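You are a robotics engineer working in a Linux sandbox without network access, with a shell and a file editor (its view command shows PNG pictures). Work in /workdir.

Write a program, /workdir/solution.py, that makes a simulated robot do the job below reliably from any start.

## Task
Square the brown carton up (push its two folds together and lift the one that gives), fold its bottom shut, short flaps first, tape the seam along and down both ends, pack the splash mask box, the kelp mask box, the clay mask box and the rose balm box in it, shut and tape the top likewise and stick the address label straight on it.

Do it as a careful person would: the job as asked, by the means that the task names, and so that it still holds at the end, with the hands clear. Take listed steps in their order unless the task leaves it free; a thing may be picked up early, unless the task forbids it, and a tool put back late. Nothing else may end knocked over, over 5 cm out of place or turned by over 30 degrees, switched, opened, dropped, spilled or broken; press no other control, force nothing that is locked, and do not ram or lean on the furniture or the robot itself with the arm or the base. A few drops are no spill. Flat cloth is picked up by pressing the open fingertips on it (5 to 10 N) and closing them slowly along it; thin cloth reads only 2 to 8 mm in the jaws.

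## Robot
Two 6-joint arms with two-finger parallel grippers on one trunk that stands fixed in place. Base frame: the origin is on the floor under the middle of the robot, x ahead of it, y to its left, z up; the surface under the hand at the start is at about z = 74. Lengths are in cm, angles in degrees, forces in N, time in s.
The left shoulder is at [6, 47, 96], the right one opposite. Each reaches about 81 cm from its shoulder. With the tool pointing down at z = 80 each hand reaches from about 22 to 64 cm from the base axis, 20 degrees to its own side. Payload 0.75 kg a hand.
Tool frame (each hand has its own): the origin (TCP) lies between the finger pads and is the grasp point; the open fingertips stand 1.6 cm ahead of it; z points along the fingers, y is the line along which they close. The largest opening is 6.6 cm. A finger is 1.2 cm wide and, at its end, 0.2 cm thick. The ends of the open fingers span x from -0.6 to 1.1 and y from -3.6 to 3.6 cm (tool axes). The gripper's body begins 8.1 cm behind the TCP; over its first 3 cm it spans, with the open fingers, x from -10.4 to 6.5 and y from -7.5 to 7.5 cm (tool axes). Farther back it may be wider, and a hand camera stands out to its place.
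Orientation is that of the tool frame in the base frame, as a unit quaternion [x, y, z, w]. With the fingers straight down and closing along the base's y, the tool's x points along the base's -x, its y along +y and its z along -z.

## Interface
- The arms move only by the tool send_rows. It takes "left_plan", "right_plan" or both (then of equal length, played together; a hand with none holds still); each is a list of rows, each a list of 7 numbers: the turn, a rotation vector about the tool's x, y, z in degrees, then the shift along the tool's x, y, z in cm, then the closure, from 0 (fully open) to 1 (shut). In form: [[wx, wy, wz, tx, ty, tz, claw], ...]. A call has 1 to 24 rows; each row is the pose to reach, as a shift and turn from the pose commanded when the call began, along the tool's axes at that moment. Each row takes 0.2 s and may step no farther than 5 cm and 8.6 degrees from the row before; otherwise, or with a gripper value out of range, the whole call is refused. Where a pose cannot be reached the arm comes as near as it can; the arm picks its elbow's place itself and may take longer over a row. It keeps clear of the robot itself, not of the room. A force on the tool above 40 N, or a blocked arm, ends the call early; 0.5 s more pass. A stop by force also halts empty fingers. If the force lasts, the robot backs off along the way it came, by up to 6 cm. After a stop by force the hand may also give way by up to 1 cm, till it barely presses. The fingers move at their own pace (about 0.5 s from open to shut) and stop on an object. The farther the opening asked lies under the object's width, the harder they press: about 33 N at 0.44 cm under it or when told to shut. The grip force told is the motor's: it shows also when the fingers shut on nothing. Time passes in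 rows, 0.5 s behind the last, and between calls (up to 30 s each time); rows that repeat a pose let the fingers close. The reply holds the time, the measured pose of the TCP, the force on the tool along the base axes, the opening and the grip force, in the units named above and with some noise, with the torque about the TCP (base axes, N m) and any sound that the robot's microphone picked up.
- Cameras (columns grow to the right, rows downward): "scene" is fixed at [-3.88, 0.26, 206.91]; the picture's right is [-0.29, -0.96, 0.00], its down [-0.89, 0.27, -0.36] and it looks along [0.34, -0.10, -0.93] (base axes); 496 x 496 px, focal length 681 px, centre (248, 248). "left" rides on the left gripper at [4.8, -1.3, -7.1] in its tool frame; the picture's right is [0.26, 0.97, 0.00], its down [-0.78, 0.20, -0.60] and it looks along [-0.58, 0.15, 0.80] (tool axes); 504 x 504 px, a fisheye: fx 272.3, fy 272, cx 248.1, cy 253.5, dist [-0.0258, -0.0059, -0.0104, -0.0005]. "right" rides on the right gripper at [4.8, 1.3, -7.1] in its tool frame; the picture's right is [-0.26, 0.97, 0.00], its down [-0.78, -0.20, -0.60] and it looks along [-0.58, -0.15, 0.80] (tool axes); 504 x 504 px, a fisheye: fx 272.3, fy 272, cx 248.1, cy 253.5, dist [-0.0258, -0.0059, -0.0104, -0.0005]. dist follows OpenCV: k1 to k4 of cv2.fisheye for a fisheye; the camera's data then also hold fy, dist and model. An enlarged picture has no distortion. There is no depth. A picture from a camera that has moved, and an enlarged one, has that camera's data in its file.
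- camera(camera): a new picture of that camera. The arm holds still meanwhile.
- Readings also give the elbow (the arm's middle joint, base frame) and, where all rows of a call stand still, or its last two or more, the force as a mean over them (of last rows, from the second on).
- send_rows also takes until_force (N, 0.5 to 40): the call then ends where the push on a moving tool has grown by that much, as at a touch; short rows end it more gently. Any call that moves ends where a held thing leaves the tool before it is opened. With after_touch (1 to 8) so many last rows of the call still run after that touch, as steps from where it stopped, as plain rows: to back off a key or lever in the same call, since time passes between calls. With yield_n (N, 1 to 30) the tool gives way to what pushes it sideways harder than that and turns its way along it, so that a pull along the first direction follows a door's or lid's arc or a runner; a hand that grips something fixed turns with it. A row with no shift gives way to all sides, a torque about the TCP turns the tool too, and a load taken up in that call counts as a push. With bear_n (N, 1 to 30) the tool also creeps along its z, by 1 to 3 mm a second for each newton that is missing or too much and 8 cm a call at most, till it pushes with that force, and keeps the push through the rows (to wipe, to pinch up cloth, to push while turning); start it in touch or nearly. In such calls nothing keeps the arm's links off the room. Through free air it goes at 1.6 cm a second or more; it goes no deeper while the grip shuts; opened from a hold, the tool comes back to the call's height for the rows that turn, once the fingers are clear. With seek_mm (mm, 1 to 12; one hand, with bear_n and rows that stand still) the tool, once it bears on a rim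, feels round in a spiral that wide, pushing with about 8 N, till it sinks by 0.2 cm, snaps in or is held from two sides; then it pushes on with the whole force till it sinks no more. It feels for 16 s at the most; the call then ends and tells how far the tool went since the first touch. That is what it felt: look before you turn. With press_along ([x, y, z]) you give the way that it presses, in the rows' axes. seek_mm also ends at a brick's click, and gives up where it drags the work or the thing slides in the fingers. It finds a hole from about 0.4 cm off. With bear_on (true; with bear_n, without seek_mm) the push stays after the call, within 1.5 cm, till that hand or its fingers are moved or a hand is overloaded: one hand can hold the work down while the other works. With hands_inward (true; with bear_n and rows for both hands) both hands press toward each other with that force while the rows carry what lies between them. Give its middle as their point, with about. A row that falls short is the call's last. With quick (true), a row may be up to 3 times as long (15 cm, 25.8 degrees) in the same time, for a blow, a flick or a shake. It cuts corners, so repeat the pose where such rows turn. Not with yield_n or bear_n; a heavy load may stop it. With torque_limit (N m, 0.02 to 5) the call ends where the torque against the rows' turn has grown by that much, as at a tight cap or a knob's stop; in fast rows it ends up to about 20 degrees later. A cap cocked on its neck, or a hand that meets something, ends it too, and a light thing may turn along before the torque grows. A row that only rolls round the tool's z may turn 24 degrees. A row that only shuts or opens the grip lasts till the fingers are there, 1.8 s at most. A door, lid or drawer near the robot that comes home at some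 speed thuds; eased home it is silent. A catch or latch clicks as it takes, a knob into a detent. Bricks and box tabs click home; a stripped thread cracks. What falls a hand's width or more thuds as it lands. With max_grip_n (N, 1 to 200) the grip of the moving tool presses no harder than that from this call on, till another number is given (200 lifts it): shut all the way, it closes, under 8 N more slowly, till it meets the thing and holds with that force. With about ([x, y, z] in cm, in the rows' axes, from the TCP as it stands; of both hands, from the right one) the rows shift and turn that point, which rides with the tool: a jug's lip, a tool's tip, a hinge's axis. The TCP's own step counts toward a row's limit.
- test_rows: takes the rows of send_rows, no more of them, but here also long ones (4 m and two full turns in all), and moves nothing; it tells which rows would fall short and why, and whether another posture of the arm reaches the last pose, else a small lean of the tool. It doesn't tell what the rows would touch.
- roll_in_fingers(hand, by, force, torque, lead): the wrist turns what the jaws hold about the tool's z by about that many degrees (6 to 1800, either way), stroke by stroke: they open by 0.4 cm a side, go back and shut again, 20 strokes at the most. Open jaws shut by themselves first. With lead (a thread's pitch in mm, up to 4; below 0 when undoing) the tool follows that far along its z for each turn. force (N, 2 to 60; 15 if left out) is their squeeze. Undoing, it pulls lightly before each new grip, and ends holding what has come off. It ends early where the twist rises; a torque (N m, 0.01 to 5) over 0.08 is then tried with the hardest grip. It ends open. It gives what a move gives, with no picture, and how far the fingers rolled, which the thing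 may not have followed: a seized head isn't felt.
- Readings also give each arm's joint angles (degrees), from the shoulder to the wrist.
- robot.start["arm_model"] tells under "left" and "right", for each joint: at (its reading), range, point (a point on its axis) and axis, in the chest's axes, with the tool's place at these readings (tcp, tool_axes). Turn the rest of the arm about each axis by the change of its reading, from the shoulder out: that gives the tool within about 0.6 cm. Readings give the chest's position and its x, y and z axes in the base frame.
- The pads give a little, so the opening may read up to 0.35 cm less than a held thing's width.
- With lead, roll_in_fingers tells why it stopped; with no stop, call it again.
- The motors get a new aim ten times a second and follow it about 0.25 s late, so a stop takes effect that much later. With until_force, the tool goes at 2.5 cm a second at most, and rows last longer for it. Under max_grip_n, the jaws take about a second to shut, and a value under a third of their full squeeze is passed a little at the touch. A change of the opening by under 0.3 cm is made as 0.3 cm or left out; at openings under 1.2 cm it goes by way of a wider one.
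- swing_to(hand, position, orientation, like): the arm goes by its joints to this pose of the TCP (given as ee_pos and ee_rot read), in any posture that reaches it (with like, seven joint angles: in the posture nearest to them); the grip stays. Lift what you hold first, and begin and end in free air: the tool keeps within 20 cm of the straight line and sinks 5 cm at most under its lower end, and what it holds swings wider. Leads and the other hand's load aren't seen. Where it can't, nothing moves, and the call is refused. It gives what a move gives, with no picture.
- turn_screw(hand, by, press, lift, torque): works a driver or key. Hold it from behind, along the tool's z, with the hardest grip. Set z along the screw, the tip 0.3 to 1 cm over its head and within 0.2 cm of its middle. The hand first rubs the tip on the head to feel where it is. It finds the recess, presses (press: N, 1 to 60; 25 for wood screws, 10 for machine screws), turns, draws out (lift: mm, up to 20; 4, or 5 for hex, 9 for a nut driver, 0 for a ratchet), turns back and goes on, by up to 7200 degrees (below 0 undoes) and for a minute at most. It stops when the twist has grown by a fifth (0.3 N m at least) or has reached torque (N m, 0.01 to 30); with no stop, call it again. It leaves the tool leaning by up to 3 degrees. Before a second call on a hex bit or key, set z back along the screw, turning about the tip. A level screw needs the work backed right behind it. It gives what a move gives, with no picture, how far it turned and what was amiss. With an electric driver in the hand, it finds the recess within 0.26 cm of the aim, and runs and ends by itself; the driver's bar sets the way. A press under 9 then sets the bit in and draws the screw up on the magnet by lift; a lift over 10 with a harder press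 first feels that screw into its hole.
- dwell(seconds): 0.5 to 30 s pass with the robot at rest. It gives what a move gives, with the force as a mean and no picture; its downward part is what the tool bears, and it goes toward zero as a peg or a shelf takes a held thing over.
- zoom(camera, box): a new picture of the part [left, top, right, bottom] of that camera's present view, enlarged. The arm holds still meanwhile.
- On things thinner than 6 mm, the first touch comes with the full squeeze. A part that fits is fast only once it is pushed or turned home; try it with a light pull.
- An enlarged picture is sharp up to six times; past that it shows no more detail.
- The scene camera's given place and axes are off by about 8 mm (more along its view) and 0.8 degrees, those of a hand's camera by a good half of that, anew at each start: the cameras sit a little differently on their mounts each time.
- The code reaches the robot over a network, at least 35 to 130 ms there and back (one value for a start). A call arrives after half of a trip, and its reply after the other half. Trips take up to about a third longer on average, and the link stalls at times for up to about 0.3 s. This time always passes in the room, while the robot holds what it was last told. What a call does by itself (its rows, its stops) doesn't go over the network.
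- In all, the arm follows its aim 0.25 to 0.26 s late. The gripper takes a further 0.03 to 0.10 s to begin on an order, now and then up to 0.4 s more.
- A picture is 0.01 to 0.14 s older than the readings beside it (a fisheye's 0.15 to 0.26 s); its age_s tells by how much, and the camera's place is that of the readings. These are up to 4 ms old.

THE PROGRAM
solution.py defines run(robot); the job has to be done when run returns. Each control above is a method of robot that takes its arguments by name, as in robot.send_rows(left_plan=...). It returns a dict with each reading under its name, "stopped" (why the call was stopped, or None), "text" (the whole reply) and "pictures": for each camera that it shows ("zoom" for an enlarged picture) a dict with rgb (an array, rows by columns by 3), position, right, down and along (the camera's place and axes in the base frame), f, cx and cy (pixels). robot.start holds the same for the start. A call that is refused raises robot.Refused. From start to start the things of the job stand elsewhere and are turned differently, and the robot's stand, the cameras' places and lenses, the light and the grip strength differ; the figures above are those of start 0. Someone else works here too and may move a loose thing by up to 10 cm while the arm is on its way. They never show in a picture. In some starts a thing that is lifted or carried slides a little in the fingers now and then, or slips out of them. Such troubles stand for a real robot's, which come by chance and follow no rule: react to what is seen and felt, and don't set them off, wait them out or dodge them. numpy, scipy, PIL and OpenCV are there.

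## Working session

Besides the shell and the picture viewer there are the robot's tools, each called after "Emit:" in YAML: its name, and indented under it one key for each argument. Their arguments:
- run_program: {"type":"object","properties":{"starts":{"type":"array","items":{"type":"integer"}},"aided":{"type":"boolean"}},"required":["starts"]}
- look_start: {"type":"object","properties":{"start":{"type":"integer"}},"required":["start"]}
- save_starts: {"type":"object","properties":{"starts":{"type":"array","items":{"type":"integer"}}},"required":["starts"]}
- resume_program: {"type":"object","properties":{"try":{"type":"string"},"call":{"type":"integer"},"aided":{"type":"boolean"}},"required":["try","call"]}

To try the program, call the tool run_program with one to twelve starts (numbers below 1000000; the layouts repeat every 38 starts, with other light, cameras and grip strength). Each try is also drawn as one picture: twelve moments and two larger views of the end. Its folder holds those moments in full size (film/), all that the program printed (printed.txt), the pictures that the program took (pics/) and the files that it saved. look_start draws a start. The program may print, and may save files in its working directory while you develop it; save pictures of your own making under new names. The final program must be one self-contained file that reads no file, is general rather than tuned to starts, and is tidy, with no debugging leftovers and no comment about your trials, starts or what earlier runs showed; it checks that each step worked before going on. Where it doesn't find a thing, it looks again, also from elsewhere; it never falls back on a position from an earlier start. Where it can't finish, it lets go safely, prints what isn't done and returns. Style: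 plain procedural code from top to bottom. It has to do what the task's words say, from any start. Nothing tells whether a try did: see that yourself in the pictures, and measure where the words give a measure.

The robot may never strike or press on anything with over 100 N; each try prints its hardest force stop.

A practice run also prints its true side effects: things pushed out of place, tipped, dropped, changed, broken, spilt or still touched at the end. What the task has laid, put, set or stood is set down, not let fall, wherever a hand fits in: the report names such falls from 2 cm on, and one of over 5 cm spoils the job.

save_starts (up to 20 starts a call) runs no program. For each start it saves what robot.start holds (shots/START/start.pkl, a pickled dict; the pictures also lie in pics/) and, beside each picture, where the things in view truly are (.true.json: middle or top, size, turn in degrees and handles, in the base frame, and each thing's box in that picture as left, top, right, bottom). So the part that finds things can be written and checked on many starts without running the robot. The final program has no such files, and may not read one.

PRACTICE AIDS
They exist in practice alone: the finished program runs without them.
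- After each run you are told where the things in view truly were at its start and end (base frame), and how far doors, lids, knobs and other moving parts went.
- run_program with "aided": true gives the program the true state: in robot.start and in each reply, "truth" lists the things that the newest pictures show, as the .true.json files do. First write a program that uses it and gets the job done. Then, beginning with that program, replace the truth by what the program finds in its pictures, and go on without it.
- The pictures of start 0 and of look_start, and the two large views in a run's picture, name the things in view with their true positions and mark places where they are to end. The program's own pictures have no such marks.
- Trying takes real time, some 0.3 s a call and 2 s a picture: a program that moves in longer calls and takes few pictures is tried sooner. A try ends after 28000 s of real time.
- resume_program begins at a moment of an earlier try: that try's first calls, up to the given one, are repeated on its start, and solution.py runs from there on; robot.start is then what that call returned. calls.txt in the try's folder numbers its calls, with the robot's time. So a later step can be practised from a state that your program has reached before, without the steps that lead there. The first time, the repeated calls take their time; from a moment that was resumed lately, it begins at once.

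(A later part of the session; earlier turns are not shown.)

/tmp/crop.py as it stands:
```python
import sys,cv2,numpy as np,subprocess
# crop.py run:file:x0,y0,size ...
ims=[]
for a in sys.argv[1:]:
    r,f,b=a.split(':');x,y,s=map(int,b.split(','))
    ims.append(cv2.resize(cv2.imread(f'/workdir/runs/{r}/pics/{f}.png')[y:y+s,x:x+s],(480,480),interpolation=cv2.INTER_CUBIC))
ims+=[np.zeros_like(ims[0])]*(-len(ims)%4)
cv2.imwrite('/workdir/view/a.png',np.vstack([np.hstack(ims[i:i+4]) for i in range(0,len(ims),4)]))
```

View /workdir/view/a.png

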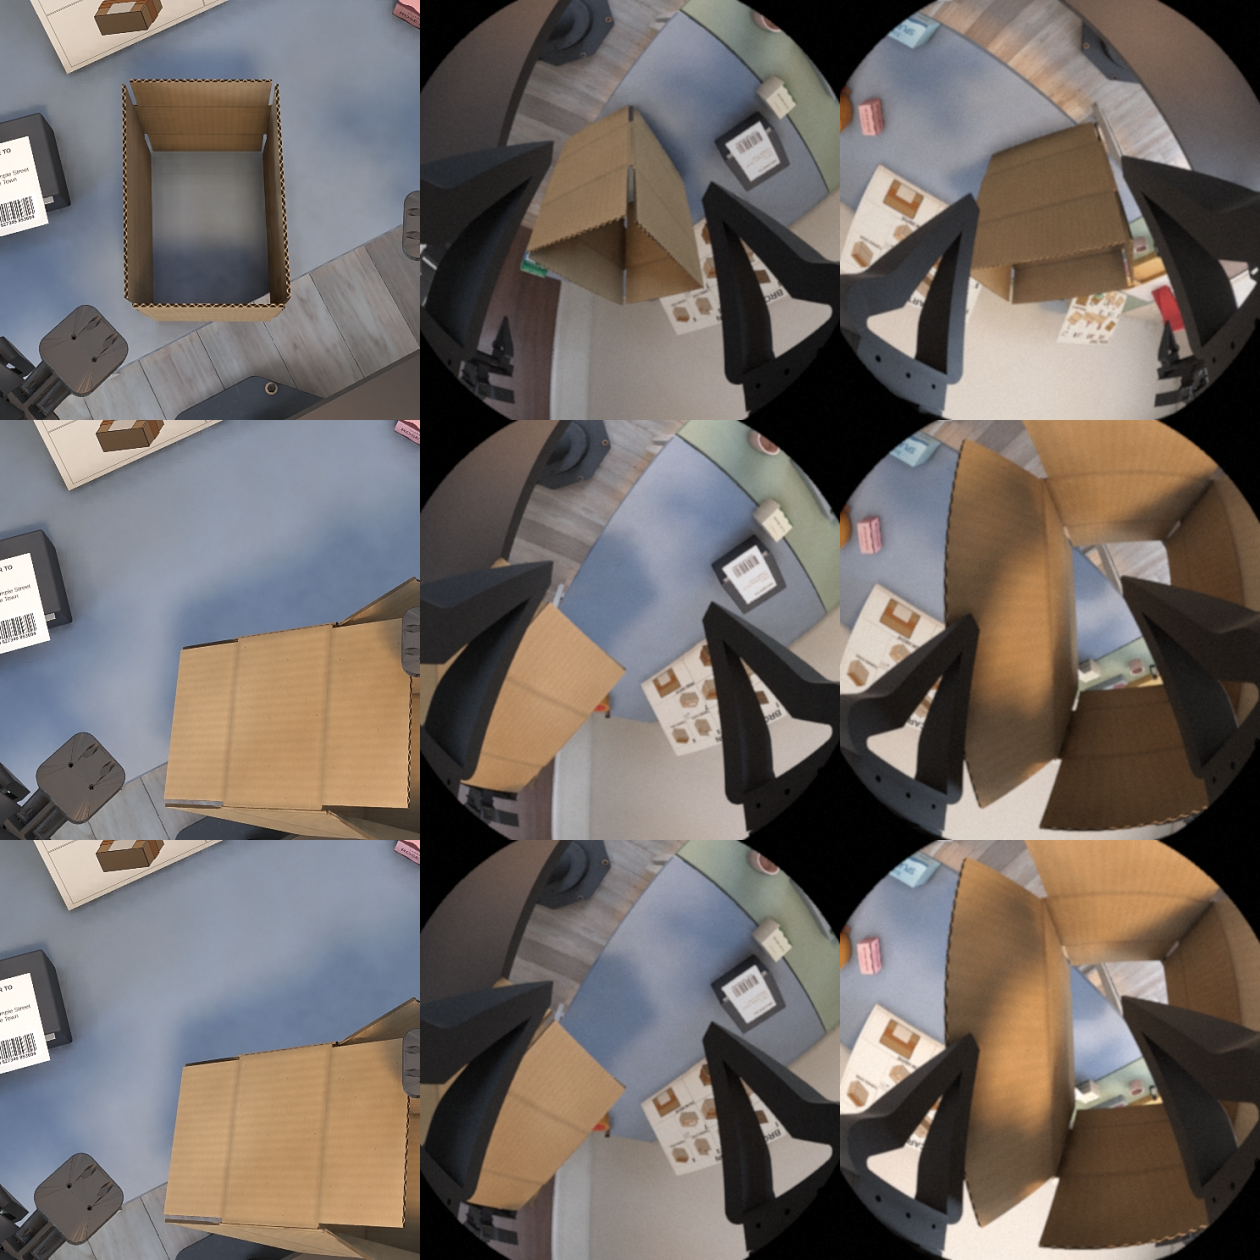

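```bash
cd /workdir; cat src/a_motion.py
```

```text
"""Sets a flat carton up, tapes its bottom, packs four boxes, tapes its top and labels it.

Lengths are in cm, angles in degrees, forces in N. All places are true places in the base frame:
the joints' zero errors and the cameras' mounts are measured first and allowed for from then on.
"""
from itertools import compress, permutations, product
from types import SimpleNamespace

import cv2
import numpy as np
from scipy.sparse import coo_matrix
from scipy.sparse.csgraph import connected_components
from scipy.linalg import block_diag
from scipy.spatial import ConvexHull
from scipy.spatial.transform import Rotation

X, Y, Z = np.eye(3)
TABLE = 74.0
SIDE = {'left': 1, 'right': -1}
HANDS = tuple(SIDE)
OTHER = {'left': 'right', 'right': 'left'}
S = SimpleNamespace()  # what the program knows at the moment


class Failed(Exception):
    """A step that can't be finished."""


class Slipped(Failed):
    """A thing has slipped out of the fingers."""


# ---------------------------------------------------------------- geometry

def vec(*values):
    return np.array(values, float)


def norm(v):
    return float(np.linalg.norm(v))


def unit(v):
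    return v / np.linalg.norm(v, axis=-1, keepdims=True)


def sin(angle):
    return np.sin(np.radians(angle))


def cos(angle):
    return np.cos(np.radians(angle))


def wrap(angle, period=360):
    return (angle + period / 2) % period - period / 2


def heading(yaw):
    return vec(cos(yaw), sin(yaw), 0)


def yaw_of(v):
    return float(np.degrees(np.arctan2(v[1], v[0])))


def turn(rotvec):
    return Rotation.from_rotvec(rotvec, degrees=True).as_matrix()


def rotvec(matrix):
    return Rotation.from_matrix(matrix).as_rotvec(degrees=True)


def about_x(angle):
    c, s = cos(angle), sin(angle)
    return np.array([[1, 0, 0], [0, c, -s], [0, s, c]])


def about_y(angle):
    c, s = cos(angle), sin(angle)
    return np.array([[c, 0, s], [0, 1, 0], [-s, 0, c]])


def about_z(angle):
    c, s = cos(angle), sin(angle)
    return np.array([[c, -s, 0], [s, c, 0], [0, 0, 1]])


def tool(along, x):
    """The tool's axes with the fingers pointing `along` and the camera's side toward `x`."""
    z = unit(along)
    y = unit(np.cross(z, x))
    return np.column_stack([np.cross(y, z), y, z])


def jaws(along, y):
    """The tool's axes with the fingers pointing `along` and closing along `y`."""
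    return tool(along, np.cross(y, along))


def by_tip(tip, axes):
    """The tool's pose that puts the middle of the fingertips at `tip`."""
    return tip - axes @ TIP, axes


def attach(frame, pose):
    return frame[0] + frame[1] @ pose[0], frame[1] @ pose[1]


def invert(pose):
    return -pose[1].T @ pose[0], pose[1].T


# ---------------------------------------------------------------- the arms

TIP = vec(0.25, 0, 1.6)
UPPER, FORE, WRIST = vec(5.95, 0, 30), 30.0, 20.0
REACH = norm(UPPER) + FORE
LIMITS = np.array([[-175, 175], [-104, 70], [2, 178], [-175, 175], [12, 126], [-175, 175]])
FRICTION = vec(0.33, 0.68, 0.52, 0.25, 0.25, 0.35)  # how far each joint trails its aim
STIFFNESS = vec(1.4, 5.4, 4.5, 0.68, 1.6, 0.4)  # N m a degree


def shoulder(hand):
    return vec(6, 47 * SIDE[hand], 96)


def chain(hand, q):
    """The tool's pose, the joints' axes and a point on each axis."""
    s, base = -SIDE[hand], shoulder(hand)
    r1 = about_z(s * q[0])
    elbow = base + r1 @ about_y(q[1]) @ UPPER
    r3 = r1 @ about_y(q[1] + q[2])
    wrist = elbow + r3[:, 2] * FORE
    r4 = r3 @ about_z(s * q[3])
    axes = r4 @ about_y(q[4]) @ about_z(s * q[5])
    return ((wrist + axes[:, 2] * WRIST, axes),
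            np.array([s * Z, r1[:, 1], r1[:, 1], s * r3[:, 2], r4[:, 1], s * axes[:, 2]]),
            np.array([base, base, elbow, wrist, wrist, wrist]))


def forward(hand, q):
    return chain(hand, q)[0]


def slack(hand, pose):
    """How much farther the arm could stretch at this pose."""
    return REACH - norm(pose[0] - WRIST * pose[1][:, 2] - shoulder(hand))


def inverse(hand, pose):
    """The joint angles, with the wrist bent the usual way; an arm that falls short is stretched."""
    s, upper = -SIDE[hand], norm(UPPER)
    w = pose[0] - WRIST * pose[1][:, 2] - shoulder(hand)
    d = min(norm(w), REACH - 0.5)
    crank = np.arctan2(UPPER[0], UPPER[2])
    q2 = np.arctan2(norm(w[:2]), w[2]) - np.arccos((upper ** 2 + d * d - FORE ** 2) / (2 * upper * d))
    q3 = np.arccos((d * d - upper ** 2 - FORE ** 2) / (2 * upper * FORE))
    m = (about_z(yaw_of(w)) @ about_y(np.degrees(q2 + q3))).T @ pose[1]
    return np.degrees([s * np.arctan2(w[1], w[0]), q2 - crank, q3 + crank, s * np.arctan2(m[1, 2], m[0, 2]),
                       np.arccos(np.clip(m[2, 2], -1, 1)), s * np.arctan2(m[2, 1], -m[2, 0])])


def leeway(hand, poses):
    """How far the arm keeps from its limits on the way through these poses; 5 degrees count as 1 cm."""
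    path = poses[:1] + [p for a, b in zip(poses, poses[1:]) for p in between(a, b, count_steps(a, b, 12, 25))]
    q = np.array([inverse(hand, pose) for pose in path])
    if np.abs(np.diff(q, axis=0)).max(initial=0) > 100:
        return -10
    return min((q - LIMITS[:, 0]).min() / 5, (LIMITS[:, 1] - q).min() / 5, *(slack(hand, pose) for pose in path))


def leaning(hand, tip, axes, spare=2.5, most=25):
    """The pose with the fingertips at `tip`, leant toward the shoulder as far as the reach asks for."""
    pivot = unit(np.cross(axes[:, 2], tip - shoulder(hand)))
    for angle in range(most + 1):
        pose = by_tip(tip, turn(angle * pivot) @ axes)
        if slack(hand, pose) > spare:
            break
    return pose


def levers(hand, q):
    """How the hand's working point shifts (m) for a radian of each joint."""
    (place, axes), joint_axes, points = chain(hand, q)
    return np.cross(joint_axes, place + axes @ S.point[hand] - points) / 100


def read_joints(hand, reply):
    return np.delete(np.array(reply[hand + '_joint angles'], float), 2)


def read_pose(hand, reply):
    return vec(*reply[hand + '_ee_pos']), Rotation.from_quat(reply[hand + '_ee_rot']).as_matrix()


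def true_pose(hand, reply, zero):
    """Where the tool is, given the joints' zero errors."""
    q = read_joints(hand, reply)
    (p, axes), (p0, axes0), (p1, axes1) = read_pose(hand, reply), forward(hand, q), forward(hand, q + zero)
    return p + p1 - p0, axes1 @ axes0.T @ axes


def joints(hand):
    return read_joints(hand, S.reply) + S.zero[hand]


def pose_of(hand):
    return true_pose(hand, S.reply, S.zero[hand])


def tip_of(hand):
    place, axes = pose_of(hand)
    return place + axes @ TIP


def lag(hand):
    """How far the hand's working point is from its aim."""
    place, axes = pose_of(hand)
    return S.aim[hand][0] - place + (S.aim[hand][1] - axes) @ S.point[hand]


def width(hand):
    return S.reply[hand + '_width']


def take(reply):
    S.reply = reply
    S.heard += reply.get('heard') or ''


def begin(robot):
    S.robot, S.reply, S.heard = robot, robot.start, ''
    S.zero = {hand: np.zeros(6) for hand in HANDS}
    S.mount = {camera: np.zeros(6) for camera in HANDS + ('scene',)}
    S.claw, S.point = {hand: 0.0 for hand in HANDS}, {hand: TIP for hand in HANDS}
    S.load, S.hold, S.packed, S.carrying, S.borrowed = {hand: [] for hand in HANDS}, {}, [], {}, False
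    S.table, S.shape, S.spot, S.parts, S.stuck, S.taped, S.barred = TABLE, dict(SHAPES), {}, {}, [], set(), set()
    S.aim, S.order, S.lead, S.push, S.nudge, S.peeled = {}, {}, {}, {}, 0.0, False
    for hand in HANDS:
        forget(hand)


def forget(hand):
    """Takes the hand's present pose for its aim."""
    S.aim[hand], S.order[hand] = pose_of(hand), read_pose(hand, S.reply)
    S.lead[hand], S.push[hand] = np.zeros(6), np.zeros(3)


def order_for(hand, q, lead, push):
    """The pose to command so that the soft joints come to q while the working point gives that push."""
    return forward(hand, q - S.zero[hand] + lead + levers(hand, q) @ push / STIFFNESS)


def between(a, b, n):
    swing = rotvec(b[1] @ a[1].T)
    return [(a[0] + (b[0] - a[0]) * k / n, turn(swing * k / n) @ a[1]) for k in range(1, n + 1)]


def count_steps(a, b, step, angle):
    return max(1, int(np.ceil(max(norm(b[0] - a[0]) / step, norm(rotvec(b[1] @ a[1].T)) / angle) - 1e-6)))


def send(paths, claws=None, pushes=None, **options):
    """Plays a list of poses for each hand together; pushes are eased in. False if it was stopped."""
    n = max(len(path) for path in paths.values())
    S.claw.update(claws or {})
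    rows = {hand: [] for hand in paths}
    last = {hand: (inverse(hand, S.aim[hand]), S.order[hand]) for hand in paths}
    for k in range(n):
        now = {}
        for hand, path in paths.items():
            q = inverse(hand, path[min(k, len(path) - 1)])
            S.lead[hand] = np.clip(S.lead[hand] + 3 * (q - last[hand][0]), -FRICTION, FRICTION)
            if pushes and hand in pushes:
                S.push[hand] = S.push[hand] + (pushes[hand] - S.push[hand]) / (n - k)
            now[hand] = q, order_for(hand, q, S.lead[hand], S.push[hand])
        parts = max(count_steps(last[hand][1], now[hand][1], 4.9, 8.5) for hand in paths)
        for hand in paths:
            rows[hand] += between(last[hand][1], now[hand][1], parts)
        last = now
    for first in range(0, len(next(iter(rows.values()))), 24):
        plans, batch = {}, {hand: rows[hand][first:first + 24] for hand in paths}
        for hand in paths:
            place, axes = S.order[hand]
            plans[hand + '_plan'] = [[*rotvec(axes.T @ a).tolist(), *(axes.T @ (p - place)).tolist(),
                                      float(S.claw[hand])] for p, a in batch[hand]]
        take(S.robot.send_rows(**plans, **options))
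        S.order.update({hand: batch[hand][-1] for hand in paths})
        stopped = S.reply['stopped'] or any('out of reach' in key for key in S.reply)
        for hand in HANDS if stopped else ():
            forget(hand)
        for hand, name in S.carrying.items():
            if width(hand) < 1 or 'left the tool' in str(stopped):
                raise Slipped(f'the {name} slipped out of the fingers')
        if stopped:
            return False
    S.aim.update({hand: path[-1] for hand, path in paths.items()})
    return True


def move(goals, step=4.0, angle=7.0, hold=0, **options):
    """Moves the hands together on straight lines; each goal is a pose or a list of poses."""
    goals = {hand: goal if isinstance(goal, list) else [goal] for hand, goal in goals.items()}
    paths = {hand: [S.aim[hand]] for hand in goals}
    for poses in zip(*goals.values()):
        n = max(count_steps(path[-1], pose, step, angle) for path, pose in zip(paths.values(), poses))
        for path, pose in zip(paths.values(), poses):
            path += between(path[-1], pose, n)
    return send({hand: path[1:] + path[-1:] * hold for hand, path in paths.items()}, **options)


def shifted(pose, by):
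    return pose[0] + by, pose[1]


def shift(hand, by, **options):
    return move({hand: shifted(S.aim[hand], by)}, **options)


def grip(hand, claw, force=200):
    send({hand: [S.aim[hand]]}, {hand: claw}, max_grip_n=force)


def dwell(seconds):
    take(S.robot.dwell(seconds=seconds))


def settle(*hands, within=0.15, tries=3):
    """Takes up the lag of hands that stand in free air."""
    for _ in range(tries):
        off = [hand for hand in hands if norm(lag(hand)) > within
               or norm(rotvec(S.aim[hand][1] @ pose_of(hand)[1].T)) > 0.8]
        if not off:
            return
        for hand in off:
            q = inverse(hand, pose_of(hand))
            S.order[hand] = order_for(hand, q, S.lead[hand], S.push[hand])
            rest = inverse(hand, S.aim[hand]) - q
            S.lead[hand] = np.where(np.abs(rest) > 0.08, FRICTION * np.sign(rest), S.lead[hand])
        send({hand: [S.aim[hand]] for hand in off})


def go(goals, **options):
    """Moves through free air and ends on the spot; an arm that falls short on the way goes on once more."""
    if not move(goals, **options) and (S.reply['stopped'] or not move(goals, **options)):
        raise Failed('a hand met something on its way')
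    settle(*goals)


def needed_push(hand, most):
    """The push that would take up the hand's lag."""
    arm = levers(hand, joints(hand))
    give = 100 * arm.T @ np.diag(np.radians(1 / STIFFNESS)) @ arm
    push = S.push[hand] + 0.8 * np.linalg.solve(give + 0.08 * np.eye(3), lag(hand))
    return push * min(1, most / (norm(push) + 1e-9))


def work(goals, most, step=1.0, angle=5.0, snags=0):
    """Follows lists of poses against a load, with the push that it takes but `most` at the most.
    It goes on past so many stops."""
    for poses in zip(*goals.values()):
        snags -= not move(dict(zip(goals, poses)), step, angle, pushes={h: needed_push(h, most) for h in goals})
        if snags < 0:
            return False
    return True


def ease(*hands):
    """Takes the push off."""
    send({hand: [S.aim[hand]] * 2 for hand in hands}, pushes={hand: np.zeros(3) for hand in hands})


def joint_path(hand, postures):
    """The poses on the way from the hand's aim through these postures, straight in the joints."""
    path, a = [], inverse(hand, S.aim[hand])
    for b in postures:
        n, part = 0, None
        while not part or any(count_steps(p, q, 4.2, 7.5) > 1 for p, q in zip(part, part[1:])):
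            n += 1 + n // 4
            part = [forward(hand, a + (b - a) * k / n) for k in range(n + 1)]
        path, a = path + part[1:], b
    return path


def swing(postures):
    """Goes through free air by the joints; each hand has a list of postures."""
    if not send({hand: joint_path(hand, own) for hand, own in postures.items()}):
        raise Failed('a hand met something on its way')
```

```bash
cd /workdir; awk '$2>668 && $2<730' runs/134_start189/calls.txt | tr '\n' ';' ; echo; grep -n "def hand_parts" -B12 -A22 src/*.py | cut -c1-200; cat dev/mk.sh; ls dev; sed -n 1,80p dev/devlib.py 2>/dev/null
```

```text
460 670.5 s send_rows;461 671.3 s send_rows;462 672.4 s dwell;463 672.5 s zoom;464 672.6 s camera;465 672.8 s camera;466 673.7 s camera;467 675.0 s send_rows;468 677.2 s send_rows;469 678.4 s send_rows;470 682.0 s send_rows;471 683.8 s send_rows;472 684.6 s send_rows;473 685.5 s send_rows;474 686.3 s send_rows;475 687.4 s send_rows;476 688.1 s send_rows;477 689.0 s send_rows;478 689.8 s send_rows;479 690.7 s send_rows;480 691.5 s send_rows;481 692.4 s send_rows;482 693.2 s send_rows;483 694.0 s send_rows;484 694.1 s camera;485 697.7 s dwell;486 698.7 s send_rows;487 701.1 s send_rows;488 703.3 s send_rows;489 704.5 s send_rows;490 708.0 s send_rows;491 709.2 s send_rows;492 710.3 s dwell;493 710.4 s zoom;494 710.5 s camera;495 710.6 s camera;496 723.5 s send_rows;497 724.4 s send_rows;498 725.2 s send_rows;499 726.0 s send_rows;500 727.1 s dwell;501 727.2 s zoom;502 727.4 s camera;503 727.5 s camera;
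src/b_vision.py-43-        hit = np.where((enter < leave) & (enter > 0), np.minimum(hit, enter), hit)
src/b_vision.py-44-    return hit
src/b_vision.py-45-
src/b_vision.py-46-
src/b_vision.py-47-FINGER = {s: solid(corners((-0.8, 1.3), (-0.2 * s, 0.5 * s), (1.8,))
src/b_vision.py-48-                   + corners((-2.9, 2.9), (-0.2 * s, 3.6 * s), (-4,))
src/b_vision.py-49-                   + corners((-3.2, 3.2), (-0.2 * s, 4.4 * s), (-8,))) for s in (1, -1)}
src/b_vision.py-50-PALM = [block((-3.5, 3.5), (-7.5, 7.5), (-11, -7.6)), block((-10.4, -3), (-2.6, 2.6), (-13.5, -8)),
src/b_vision.py-51-        block((-3.5, 3.5), (-3.5, 3.5), (-23, -11)), block((3.5, 6.5), (-3, 3), (-9.5, -7))]
src/b_vision.py-52-LINK = block((-4.5, 4.5), (-4.5, 4.5), (-3, 33))
src/b_vision.py-53-
src/b_vision.py-54-
src/b_vision.py:55:def hand_parts(pose, opening):
src/b_vision.py-56-    place, axes = pose
src/b_vision.py-57-    return [(FINGER[s], place + axes[:, 1] * s * opening / 2, axes) for s in (1, -1)] \
src/b_vision.py-58-        + [(shape, place, axes) for shape in PALM]
src/b_vision.py-59-
src/b_vision.py-60-
src/b_vision.py-61-def links(hand, q):
src/b_vision.py-62-    _, joint_axes, points = chain(hand, q)
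src/b_vision.py-63-    return [(LINK, a, jaws(b - a, joint_axes[1])) for a, b in (points[1:3], points[2:4])]
src/b_vision.py-64-
src/b_vision.py-65-
src/b_vision.py-66-def arm_parts(camera, reply):
src/b_vision.py-67-    """The arms as that camera sees them."""
src/b_vision.py-68-    parts = []
src/b_vision.py-69-    for hand in HANDS:
src/b_vision.py-70-        q = read_joints(hand, reply) + S.zero[hand]
src/b_vision.py-71-        parts += hand_parts(forward(hand, q), reply[hand + '_width'])[:-1 if hand == camera else None]
src/b_vision.py-72-        parts += links(hand, q)
src/b_vision.py-73-    return parts
src/b_vision.py-74-
src/b_vision.py-75-
src/b_vision.py-76-# ---------------------------------------------------------------- cameras
src/b_vision.py-77-
#!/bin/bash
# usage: mk.sh < experiment
cd /workdir; cat src/*.py dev/dev.py > dev/core.py; cat dev/core.py - > solution.py; python3 -m py_compile solution.py; python3 -m pyflakes solution.py 2>/dev/null | grep -i undefined
cat src/*.py | grep -o "^def [a-z_0-9]*" | sort | uniq -d
at.sh
ba.py
choose.py
col.py
core.py
dev.py
ed.py
final.py
final.sh
fitk.py
g.sh
hand.py
io2.py
kfit.py
kin.py
l.sh
last.sh
lay.py
layouts.pkl
lib.py
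maps.py
mk.sh
mock.py
mocks.sh
mont.py
mont0.py
off.py
pics.py
search1.py
search2.py
src_ctx12
src_ctx14a
src_ctx15a
src_ctx16a
src_ctx17a
src_ctx18a
src_ctx9
tape_util.py
```

```bash
cd /workdir; grep -h -A2 "^bent" runs/1[23]*/log.txt | grep "C\[" | grep "t90" | grep -E "fbf=-|kbf=-" | cut -c1-120 | head -70
```

```text
 650.8 C[36.3, -15.8, 87.1]y-37t90 fbf=-50 kbf=-28 ktf=4 kw=86 lw=94 rw=94
 513.7 C[34.8, -16.8, 87.1]y-40t90 fbf=-39 kbf=-41 kw=84 lw=96 rw=96
 561.3 C[34.6, -16.5, 87.1]y-43t90 fbf=-20 kbf=-23 kw=90 lbf=150 lw=90 rbf=145 rw=90
 693.8 C[36.2, -17.2, 87.1]y-33t90 fbf=-33 kbf=-47 kw=89 lw=91 rw=91
 743.4 C[36.3, -17.5, 87.1]y-34t90 fbf=-16 kbf=-25 kw=90 lbf=146 lw=90 rbf=144 rw=90
 493.7 C[34.5, -16.9, 87.1]y-40t90 fbf=-36 kbf=-47 kw=84 lw=96 rw=96
 545.6 C[34.5, -17.0, 87.1]y-40t90 fbf=-18 kbf=-24 kw=88 lbf=150 lw=92 rbf=145 rw=92
 739.6 C[37.2, -17.8, 87.1]y-42t90 fbf=-36 kbf=-40 kw=83 lw=97 rw=97
 786.1 C[36.9, -17.6, 87.2]y-45t90 fbf=-18 kbf=-23 kw=90 lbf=146 lw=90 rbf=151 rw=90
 462.3 C[35.6, -17.6, 87.1]y-40t90 fbf=-36 kbf=-47 kw=84 lw=96 rw=96
 509.4 C[35.0, -17.2, 87.1]y-41t90 fbf=-18 kbf=-24 kw=89 lbf=151 lw=91 rbf=150 rw=91
 511.2 C[35.0, -17.4, 87.1]y-36t90 fbf=-35 kbf=-44 ktf=2 kw=87 lw=93 rw=93
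 560.0 C[35.0, -17.8, 87.1]y-37t90 fbf=-17 kbf=-24 kw=88 lbf=150 lw=92 rbf=144 rw=92
 488.3 C[34.1, -17.0, 87.1]y-39t90 fbf=-35 kbf=-48 kw=84 lw=96 rw=96
 542.7 C[33.5, -17.0, 87.1]y-40t90 fbf=-17 kbf=-26 kw=88 lbf=150 lw=92 rbf=147 rw=92
 510.1 C[34.3, -16.4, 87.1]y-39t90 fbf=-40 kbf=-40 kw=85 lw=95 rw=95
 556.7 C[34.0, -16.5, 87.1]y-40t90 fbf=-20 kbf=-22 kw=88 lbf=149 lw=92 rbf=146 rw=92
 552.3 C[35.2, -17.2, 87.1]y-40t90 fbf=-36 kbf=-46 kw=83 lw=97 rw=97
 601.3 C[34.4, -17.1, 87.1]y-40t90 fbf=-18 kbf=-24 kw=88 lbf=149 lw=92 rbf=148 rw=92
 545.6 C[35.5, -17.3, 87.1]y-37t90 fbf=-36 kbf=-48 kw=85 lw=95 rw=95
 594.3 C[35.5, -17.3, 87.1]y-37t90 fbf=-18 kbf=-25 kw=88 lbf=149 lw=92 rbf=148 rw=92
 510.4 C[35.6, -17.0, 87.1]y-40t90 fbf=-38 kbf=-44 kw=83 lw=97 rw=97
 557.7 C[35.5, -17.1, 87.1]y-41t90 fbf=-19 kbf=-24 kw=88 lbf=149 lw=92 rbf=150 rw=92
 581.3 C[37.2, -17.0, 87.1]y-40t90 fbf=-33 ftf=2 kbf=-43 kw=86 lw=94 rw=94
 630.2 C[36.2, -16.2, 87.1]y-41t90 fbf=-16 kbf=-23 kw=91 lbf=144 lw=89 rbf=151 rw=89
 504.3 C[34.7, -17.1, 87.1]y-38t90 fbf=-39 kbf=-41 ktf=2 kw=85 lw=95 rw=95
 558.9 C[34.4, -17.3, 87.1]y-39t90 fbf=-20 kbf=-24 kw=88 lbf=150 lw=92 rbf=149 rw=92
 445.5 C[35.4, -16.6, 87.1]y-39t90 fbf=-38 kbf=-46 kw=84 lw=96 rw=96
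 493.9 C[34.6, -16.4, 87.1]y-41t90 fbf=-19 kbf=-24 kw=88 lbf=150 lw=92 rbf=148 rw=92
 638.5 C[34.5, -17.5, 87.1]y-39t90 fbf=-35 kbf=-49 kw=85 lw=95 rw=95
 687.5 C[34.2, -17.5, 87.1]y-40t90 fbf=-18 kbf=-26 kw=89 lbf=152 lw=91 rbf=147 rw=91
 584.5 C[35.4, -17.0, 87.1]y-39t90 fbf=-36 kbf=-43 kw=84 lw=96 rw=96
 634.3 C[34.9, -16.7, 87.1]y-41t90 fbf=-18 kbf=-22 kw=88 lbf=142 lw=92 rbf=150 rw=92
 628.1 C[34.4, -16.8, 87.1]y-40t90 fbf=-35 kbf=-46 kw=84 lw=96 rw=96
 676.8 C[34.2, -16.8, 87.1]y-40t90 fbf=-18 kbf=-24 kw=88 lbf=148 lw=92 rbf=148 rw=92
 580.8 C[36.2, -17.1, 87.1]y-37t90 fbf=-39 kbf=-44 kw=84 lw=96 rw=96
 631.0 C[35.1, -17.0, 87.1]y-36t90 fbf=-20 kbf=-24 kw=90 lbf=149 lw=90 rbf=145 rw=90
 642.9 C[35.1, -17.0, 87.1]y-39t90 fbf=-37 kbf=-48 kw=85 lw=95 rw=95
 690.1 C[34.8, -17.1, 87.1]y-39t90 fbf=-19 kbf=-25 kw=88 lbf=151 lw=92 rbf=148 rw=92
 605.0 C[34.8, -17.3, 87.1]y-38t90 fbf=-37 kbf=-46 kw=84 lw=96 rw=96
 656.1 C[34.4, -17.3, 87.1]y-37t90 fbf=-18 kbf=-24 kw=88 lbf=151 lw=92 rbf=150 rw=92
 451.2 C[35.0, -17.0, 87.1]y-39t90 fbf=-36 kbf=-42 kw=84 lw=96 rw=96
 497.4 C[34.5, -16.9, 87.1]y-41t90 fbf=-18 kbf=-23 kw=88 lbf=148 lw=92 rbf=147 rw=92
 597.1 C[35.2, -16.4, 87.1]y-39t90 fbf=-36 kbf=-46 kw=85 lw=95 rw=95
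 644.3 C[34.9, -16.3, 87.1]y-41t90 fbf=-18 kbf=-24 kw=88 lbf=148 lw=92 rbf=146 rw=92
 703.4 C[34.1, -16.9, 87.1]y-38t90 fbf=-36 kbf=-48 kw=85 lw=95 rw=95
 750.7 C[33.7, -16.9, 87.1]y-38t90 fbf=-18 kbf=-25 kw=89 lbf=150 lw=91 rbf=146 rw=91
 615.2 C[35.3, -16.8, 87.1]y-40t90 fbf=-38 kbf=-39 kw=84 lw=96 rw=96
 664.8 C[35.1, -17.0, 87.1]y-40t90 fbf=-19 kbf=-20 kw=88 lbf=151 lw=92 rbf=148 rw=92
 755.6 C[34.9, -17.5, 87.1]y-37t90 fbf=-34 kbf=-46 ktf=-5 kw=87 lw=93 rw=93
 806.5 C[34.5, -17.7, 87.1]y-38t90 fbf=-17 kbf=-24 kw=89 lbf=149 ltf=11 lw=91 rbf=146 rw=91
 461.1 C[35.4, -17.5, 87.1]y-38t90 fbf=-35 kbf=-47 kw=84 lw=96 rw=96
 507.6 C[34.7, -17.7, 87.1]y-37t90 fbf=-17 kbf=-25 kw=88 lbf=149 lw=92 rbf=148 rw=92
 513.1 C[34.9, -16.4, 87.1]y-38t90 fbf=-35 kbf=-48 kw=85 lw=95 rw=95
 561.1 C[34.7, -16.5, 87.1]y-38t90 fbf=-17 kbf=-25 kw=88 lbf=146 lw=92 rbf=145 rw=92
 474.5 C[34.1, -16.8, 87.1]y-38t90 fbf=-35 kbf=-48 kw=85 lw=95 rw=95
 527.1 C[33.5, -16.8, 87.1]y-38t90 fbf=-17 kbf=-26 kw=88 lbf=148 lw=92 rbf=147 rw=92
 711.3 C[34.3, -17.0, 87.1]y-39t90 fbf=-36 kbf=-46 kw=85 lw=95 rw=95
 758.2 C[34.3, -17.0, 87.1]y-41t90 fbf=-18 kbf=-24 kw=88 lbf=150 lw=92 rbf=148 rw=92
 503.3 C[35.1, -17.3, 87.1]y-39t90 fbf=-36 kbf=-48 kw=84 lw=96 rw=96
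 549.5 C[34.7, -17.3, 87.1]y-40t90 fbf=-18 kbf=-25 kw=88 lbf=150 lw=92 rbf=146 rw=92
 520.8 C[34.6, -17.1, 87.1]y-40t90 fbf=-36 kbf=-47 kw=84 lw=96 rw=96
 567.1 C[34.4, -17.1, 87.1]y-39t90 fbf=-18 kbf=-25 kw=88 lbf=149 lw=92 rbf=148 rw=92
 694.0 C[38.5, -16.9, 87.1]y-38t90 fbf=-39 kbf=-45 kw=84 lw=96 rw=96
```

```bash
cd /workdir; cat dev/dev.py; ls runs/134_start189/pics | grep png | awk -F_ '$1>500 && $1<540' | tr '\n' ' '
```

```text
# ======== dev only
import pickle,time,os
np.set_printoptions(precision=2,suppress=True,linewidth=170)
def save(name='state'):
    dwell(.5);pickle.dump({k:v for k,v in S.__dict__.items() if k not in ('robot','reply')},open(name+'.pkl','wb'));print('SAVED',name,S.reply['t'])
def load(robot,path):
    S.__dict__.update(pickle.load(open('/workdir/runs/'+path+'.pkl','rb')));S.robot=robot;S.reply=robot.start
    S.borrowed=getattr(S,"borrowed",False);S.barred=getattr(S,'barred',set());S.taped=getattr(S,'taped',set());S.nudge=getattr(S,'nudge',0);S.peeled=getattr(S,'peeled',False)
    S.point=getattr(S,'point',{h:TIP for h in HANDS})
    if 'left_ee_pos' not in S.reply: dwell(.5)
def slim(v):
    return SimpleNamespace(**{k:x for k,x in v.__dict__.items() if k not in ('tone','depth')})
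def truth(cams=('scene',)):
    t={}
    for c in cams: t.update({k['name']:k for k in S.robot.camera(camera=c).get('truth') or []})
    return t
def log(*a):
    with open('log.txt','a') as f: print(*a,file=f)
def tell(tag='',cams=('scene',)):
    t=truth(cams);o=[]
    for n,v in t.items():
        w=n.split()
        if n=='brown carton': o.insert(0,f"C{v['centre']}y{v['yaw']:.0f}t{v['tilt']}")
        elif n.startswith('brown carton') and 'now' in v and abs(v['now'])>1.5: o.append(''.join(k[0] for k in [w[2].replace('back','k')]+w[3:])+f"={v['now']:.0f}")
    log(tag,S.reply['t'],' '.join(o[:1]+sorted(o[1:])))
def status(h,tag=''):
    log(f"{tag} t{S.reply['t']} {h[0]} tip{tip_of(h)} lag{lag(h)} r{rotvec(pose_of(h)[1]@S.aim[h][1].T).round(1)} push{S.push[h].round(1)} F{vec(*S.reply[h+'_contact_force'])} w{width(h)} q{joints(h).round(0)}",(S.reply['stopped'] or '')[:30])
_take=take
def take(r):
    _take(r)
    odd={k:v for k,v in r.items() if k not in ('text','pictures','truth','t') and v is not None and not any(w in k for w in ('ee_','force','torque','width','joint','elbow','chest','still press','stops so far','stopped in'))}
    if odd and odd!={'heard':'rip'}: log('  !',r['t'],str(odd)[:170])
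_fit=fit
def fit(*a,**k):
    r=_fit(*a,**k);S.last_fit=r;return r
_confirm=confirm
def confirm(name,views):
    x=S.spot[name];ok=_confirm(name,views);log('confirm',S.reply['t'],name[:6],ok,S.spot[name],'d',S.spot[name][:3]-x[:3],'%.2f'%S.last_fit[1]);return ok
_see=see_carton
def see_carton(*a,**k):
    v=_see(*a,**k);log('see',S.reply['t'],S.spot['carton'],'corner %.1f'%S.corner,np.round(S.upper),'%.2f'%S.last_fit[1]);tell('   true');return v
def true_gun(t):
    from scipy.optimize import least_squares
    d=vec(*t['handles'][0])-vec(*t['centre'])
    def res(w):
        M=turn(w);A=M[:,0];y=heading(t['yaw'])
        return np.r_[(M@vec(-9.34,-1.7,0)-d)/.05,(np.degrees(np.arccos(np.clip(M[2,2],-1,1)))-t['tilt'])/.3,(A[0]*y[1]-A[1]*y[0])/(.005*np.hypot(*A[:2])+.002)]
    M=turn(least_squares(res,rotvec(held_gun()[1])).x)
    return vec(*t['centre'])+M@vec(3.15,.77,0),M
def where(tag='',cams=('scene','right','left')):
    t={}
    for c in cams:
        t.update(truth((c,)))
        if 'red tape gun' in t and 'brown carton inside top' in t: break
    if 'brown carton inside top' in t: k=t['brown carton inside top'];S.true_frame=vec(*k['centre'][:2],74+STANCES[S.stance]),about_z(carton_frame()[1][0,0]*0+S.spot['carton'][2]+wrap(k['yaw']-S.spot['carton'][2],180))
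    if 'red tape gun' not in t: return log(tag,'no truth')
    c,M=true_gun(t['red tape gun']);F=getattr(S,'true_frame',carton_frame());r=F[1].T@(c+M@ROLLER-F[0]);G=F[1].T@M;f=carton_frame()
    log(tag,r.round(1),'L%.0f'%np.degrees(np.arctan2(G[0,0],-G[2,0])),'ax',np.degrees(G[::2,2]).round(),'mine',(f[1].T@(attach(held_gun(),(ROLLER,np.eye(3)))[0]-f[0])).round(1),'F',(f[1].T@vec(*S.reply['right_contact_force'])).round(),'w',width('right'),S.heard[-8:]);S.heard=''
505_zoom.png 506_left.png 507_right.png 508_scene.png 526_scene.png 535_zoom.png 536_left.png 537_right.png 
```

```bash
cd /workdir; dev/at.sh 134_start189; sed -n '/^def attempt/,$p' src/l_plan.py; python3 /tmp/crop.py 134_start189:526_scene.png:300,290,220; cat dev/off.py | head -60
```

```text
s0 199.3 call 111
s1 206.2 call 112
s2 634.6 call 437
def attempt(step):
    """Does a step; after a mishap it recovers and tries again."""
    failures = 0
    for tries in range(12):
        try:
            if tries:
                recover()
            step()
            return True
        except (Failed, S.robot.Refused) as trouble:
            print(f'Trouble: {trouble}.')
            log('TROUBLE', trouble, S.reply['t']); status('left'); status('right') #dev
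            failures += not isinstance(trouble, Slipped)
            if failures == 4:
                break
    try:
        free_hands()
    except (Failed, S.robot.Refused) as trouble:
        print(f'Trouble in freeing the hands: {trouble}.')
    return False


def run(robot):
    begin(robot)
    return finish(0) #dev
def finish(first, last=99): #dev
    for k, (text, step) in enumerate(STEPS):
        if not first <= k <= last: continue #dev
        log('==', k, text, S.reply['t'], 'cpu %d' % time.process_time()) #dev
        if not attempt(step):
            print('Not done: ' + ', '.join(text for text, _ in STEPS[k:]) + '.')
            return
        save(f's{k}') #dev
    park(*HANDS)
    print('The carton is packed, taped and labelled.')
# offline helpers
import sys,glob,pickle,time
exec(''.join(open(f).read() for f in sorted(glob.glob('/workdir/src/*.py'))))
np.set_printoptions(precision=2,suppress=True,linewidth=170)
def case(run):
    st=pickle.load(open(f'/workdir/runs/{run}/state.pkl','rb'));S.__dict__.update(st);S.table=TABLE;S.parts={};S.spot={}
    views,t=pickle.load(open(f'/workdir/runs/{run}/views.pkl','rb'))
    return [prepare(v) for v in views],t
def mont(ims,cols,path='/workdir/view/a.png',size=None):
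    if size: ims=[cv2.resize(i,(size,int(size*i.shape[0]/i.shape[1])),interpolation=cv2.INTER_AREA) for i in ims]
    h=max(i.shape[0] for i in ims);w=max(i.shape[1] for i in ims);rows=-(-len(ims)//cols)
    out=np.zeros((rows*h,cols*w,3),np.uint8)
    for k,i in enumerate(ims):
        if i.ndim==2: i=np.dstack([i]*3)
        out[k//cols*h:k//cols*h+i.shape[0],k%cols*w:k%cols*w+i.shape[1]]=i
    cv2.imwrite(path,out[...,::-1])
def draw(view,parts,around=(),k=2,crop=True,col=(255,0,255)):
    im=cv2.resize(view.rgb,None,fx=k,fy=k,interpolation=cv2.INTER_CUBIC);P=outline(parts)
    ok=facing(view,P,list(parts)+list(around))&in_sight(view,P[:,0],project(view,P[:,0]))
    a=project(view,P[:,0]-.5*P[:,1])*k-.5;b=project(view,P[:,0]+.5*P[:,1])*k-.5
    for p,q in zip(a[ok],b[ok]): cv2.line(im,tuple((p*8).astype(int)),tuple((q*8).astype(int)),col,1,cv2.LINE_AA,3)
    if crop and ok.any():
        lo=a[ok].min(0);hi=a[ok].max(0);c=(lo+hi)/2;h=(hi-lo).max()/2*1.15+8
        M=np.array([[1,0,h-c[0]],[0,1,h-c[1]]]);im=cv2.warpAffine(im,M.round(),(int(2*h),)*2)
    return im
RUNS=['068_start%d'%s for s in (9,12,17,19,36,20,29,24)];R70=['070_start%d'%s for s in (24,48,41,72)]
import json
def truth0(s):
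    t={}
    for f in glob.glob(f'/workdir/shots/{s%38}/pics/000_*.true.json'): t.update({k['name']:k for k in json.load(open(f))['things']})
    return t
def state(path):
    S.__dict__.update(pickle.load(open(f'/workdir/runs/{path}.pkl','rb')));S.hold=getattr(S,'hold',{});S.packed=getattr(S,'packed',[])
def layout(s):
    L,S.near=pickle.load(open('/workdir/dev/layouts.pkl','rb'))[s];S.table=TABLE;S.shape=dict(SHAPES);S.spot={};S.parts={};S.packed=[];S.barred=set();S.hold={};S.stuck=[];S.load={h:[] for h in HANDS}
    S.reply={'left_width':6.6,'right_width':6.6};S.zero={h:np.zeros(6) for h in HANDS}
    for n,x in L.items(): note(n,x)
    note_carton(L['carton'],'on its side',2,OPEN)
    points = cloud(others());S.span = points[:, 1].min(), points[:, 1].max() + 4[ WARN:0@0.015] global loadsave.cpp:275 findDecoder imread_('/workdir/runs/134_start189/pics/526_scene.png.png'): can't open/read file: check file path/integrity
Traceback (most recent call last):
  File "/tmp/crop.py", line 6, in <module>
    ims.append(cv2.resize(cv2.imread(f'/workdir/runs/{r}/pics/{f}.png')[y:y+s,x:x+s],(480,480),interpolation=cv2.INTER_CUBIC))
                          ~~~~~~~~~~~~~~~~~~~~~~~~~~~~~~~~~~~~~~~~~~~~~^^^^^^^^^^^^^
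TypeError: 'NoneType' object is not subscriptable
```

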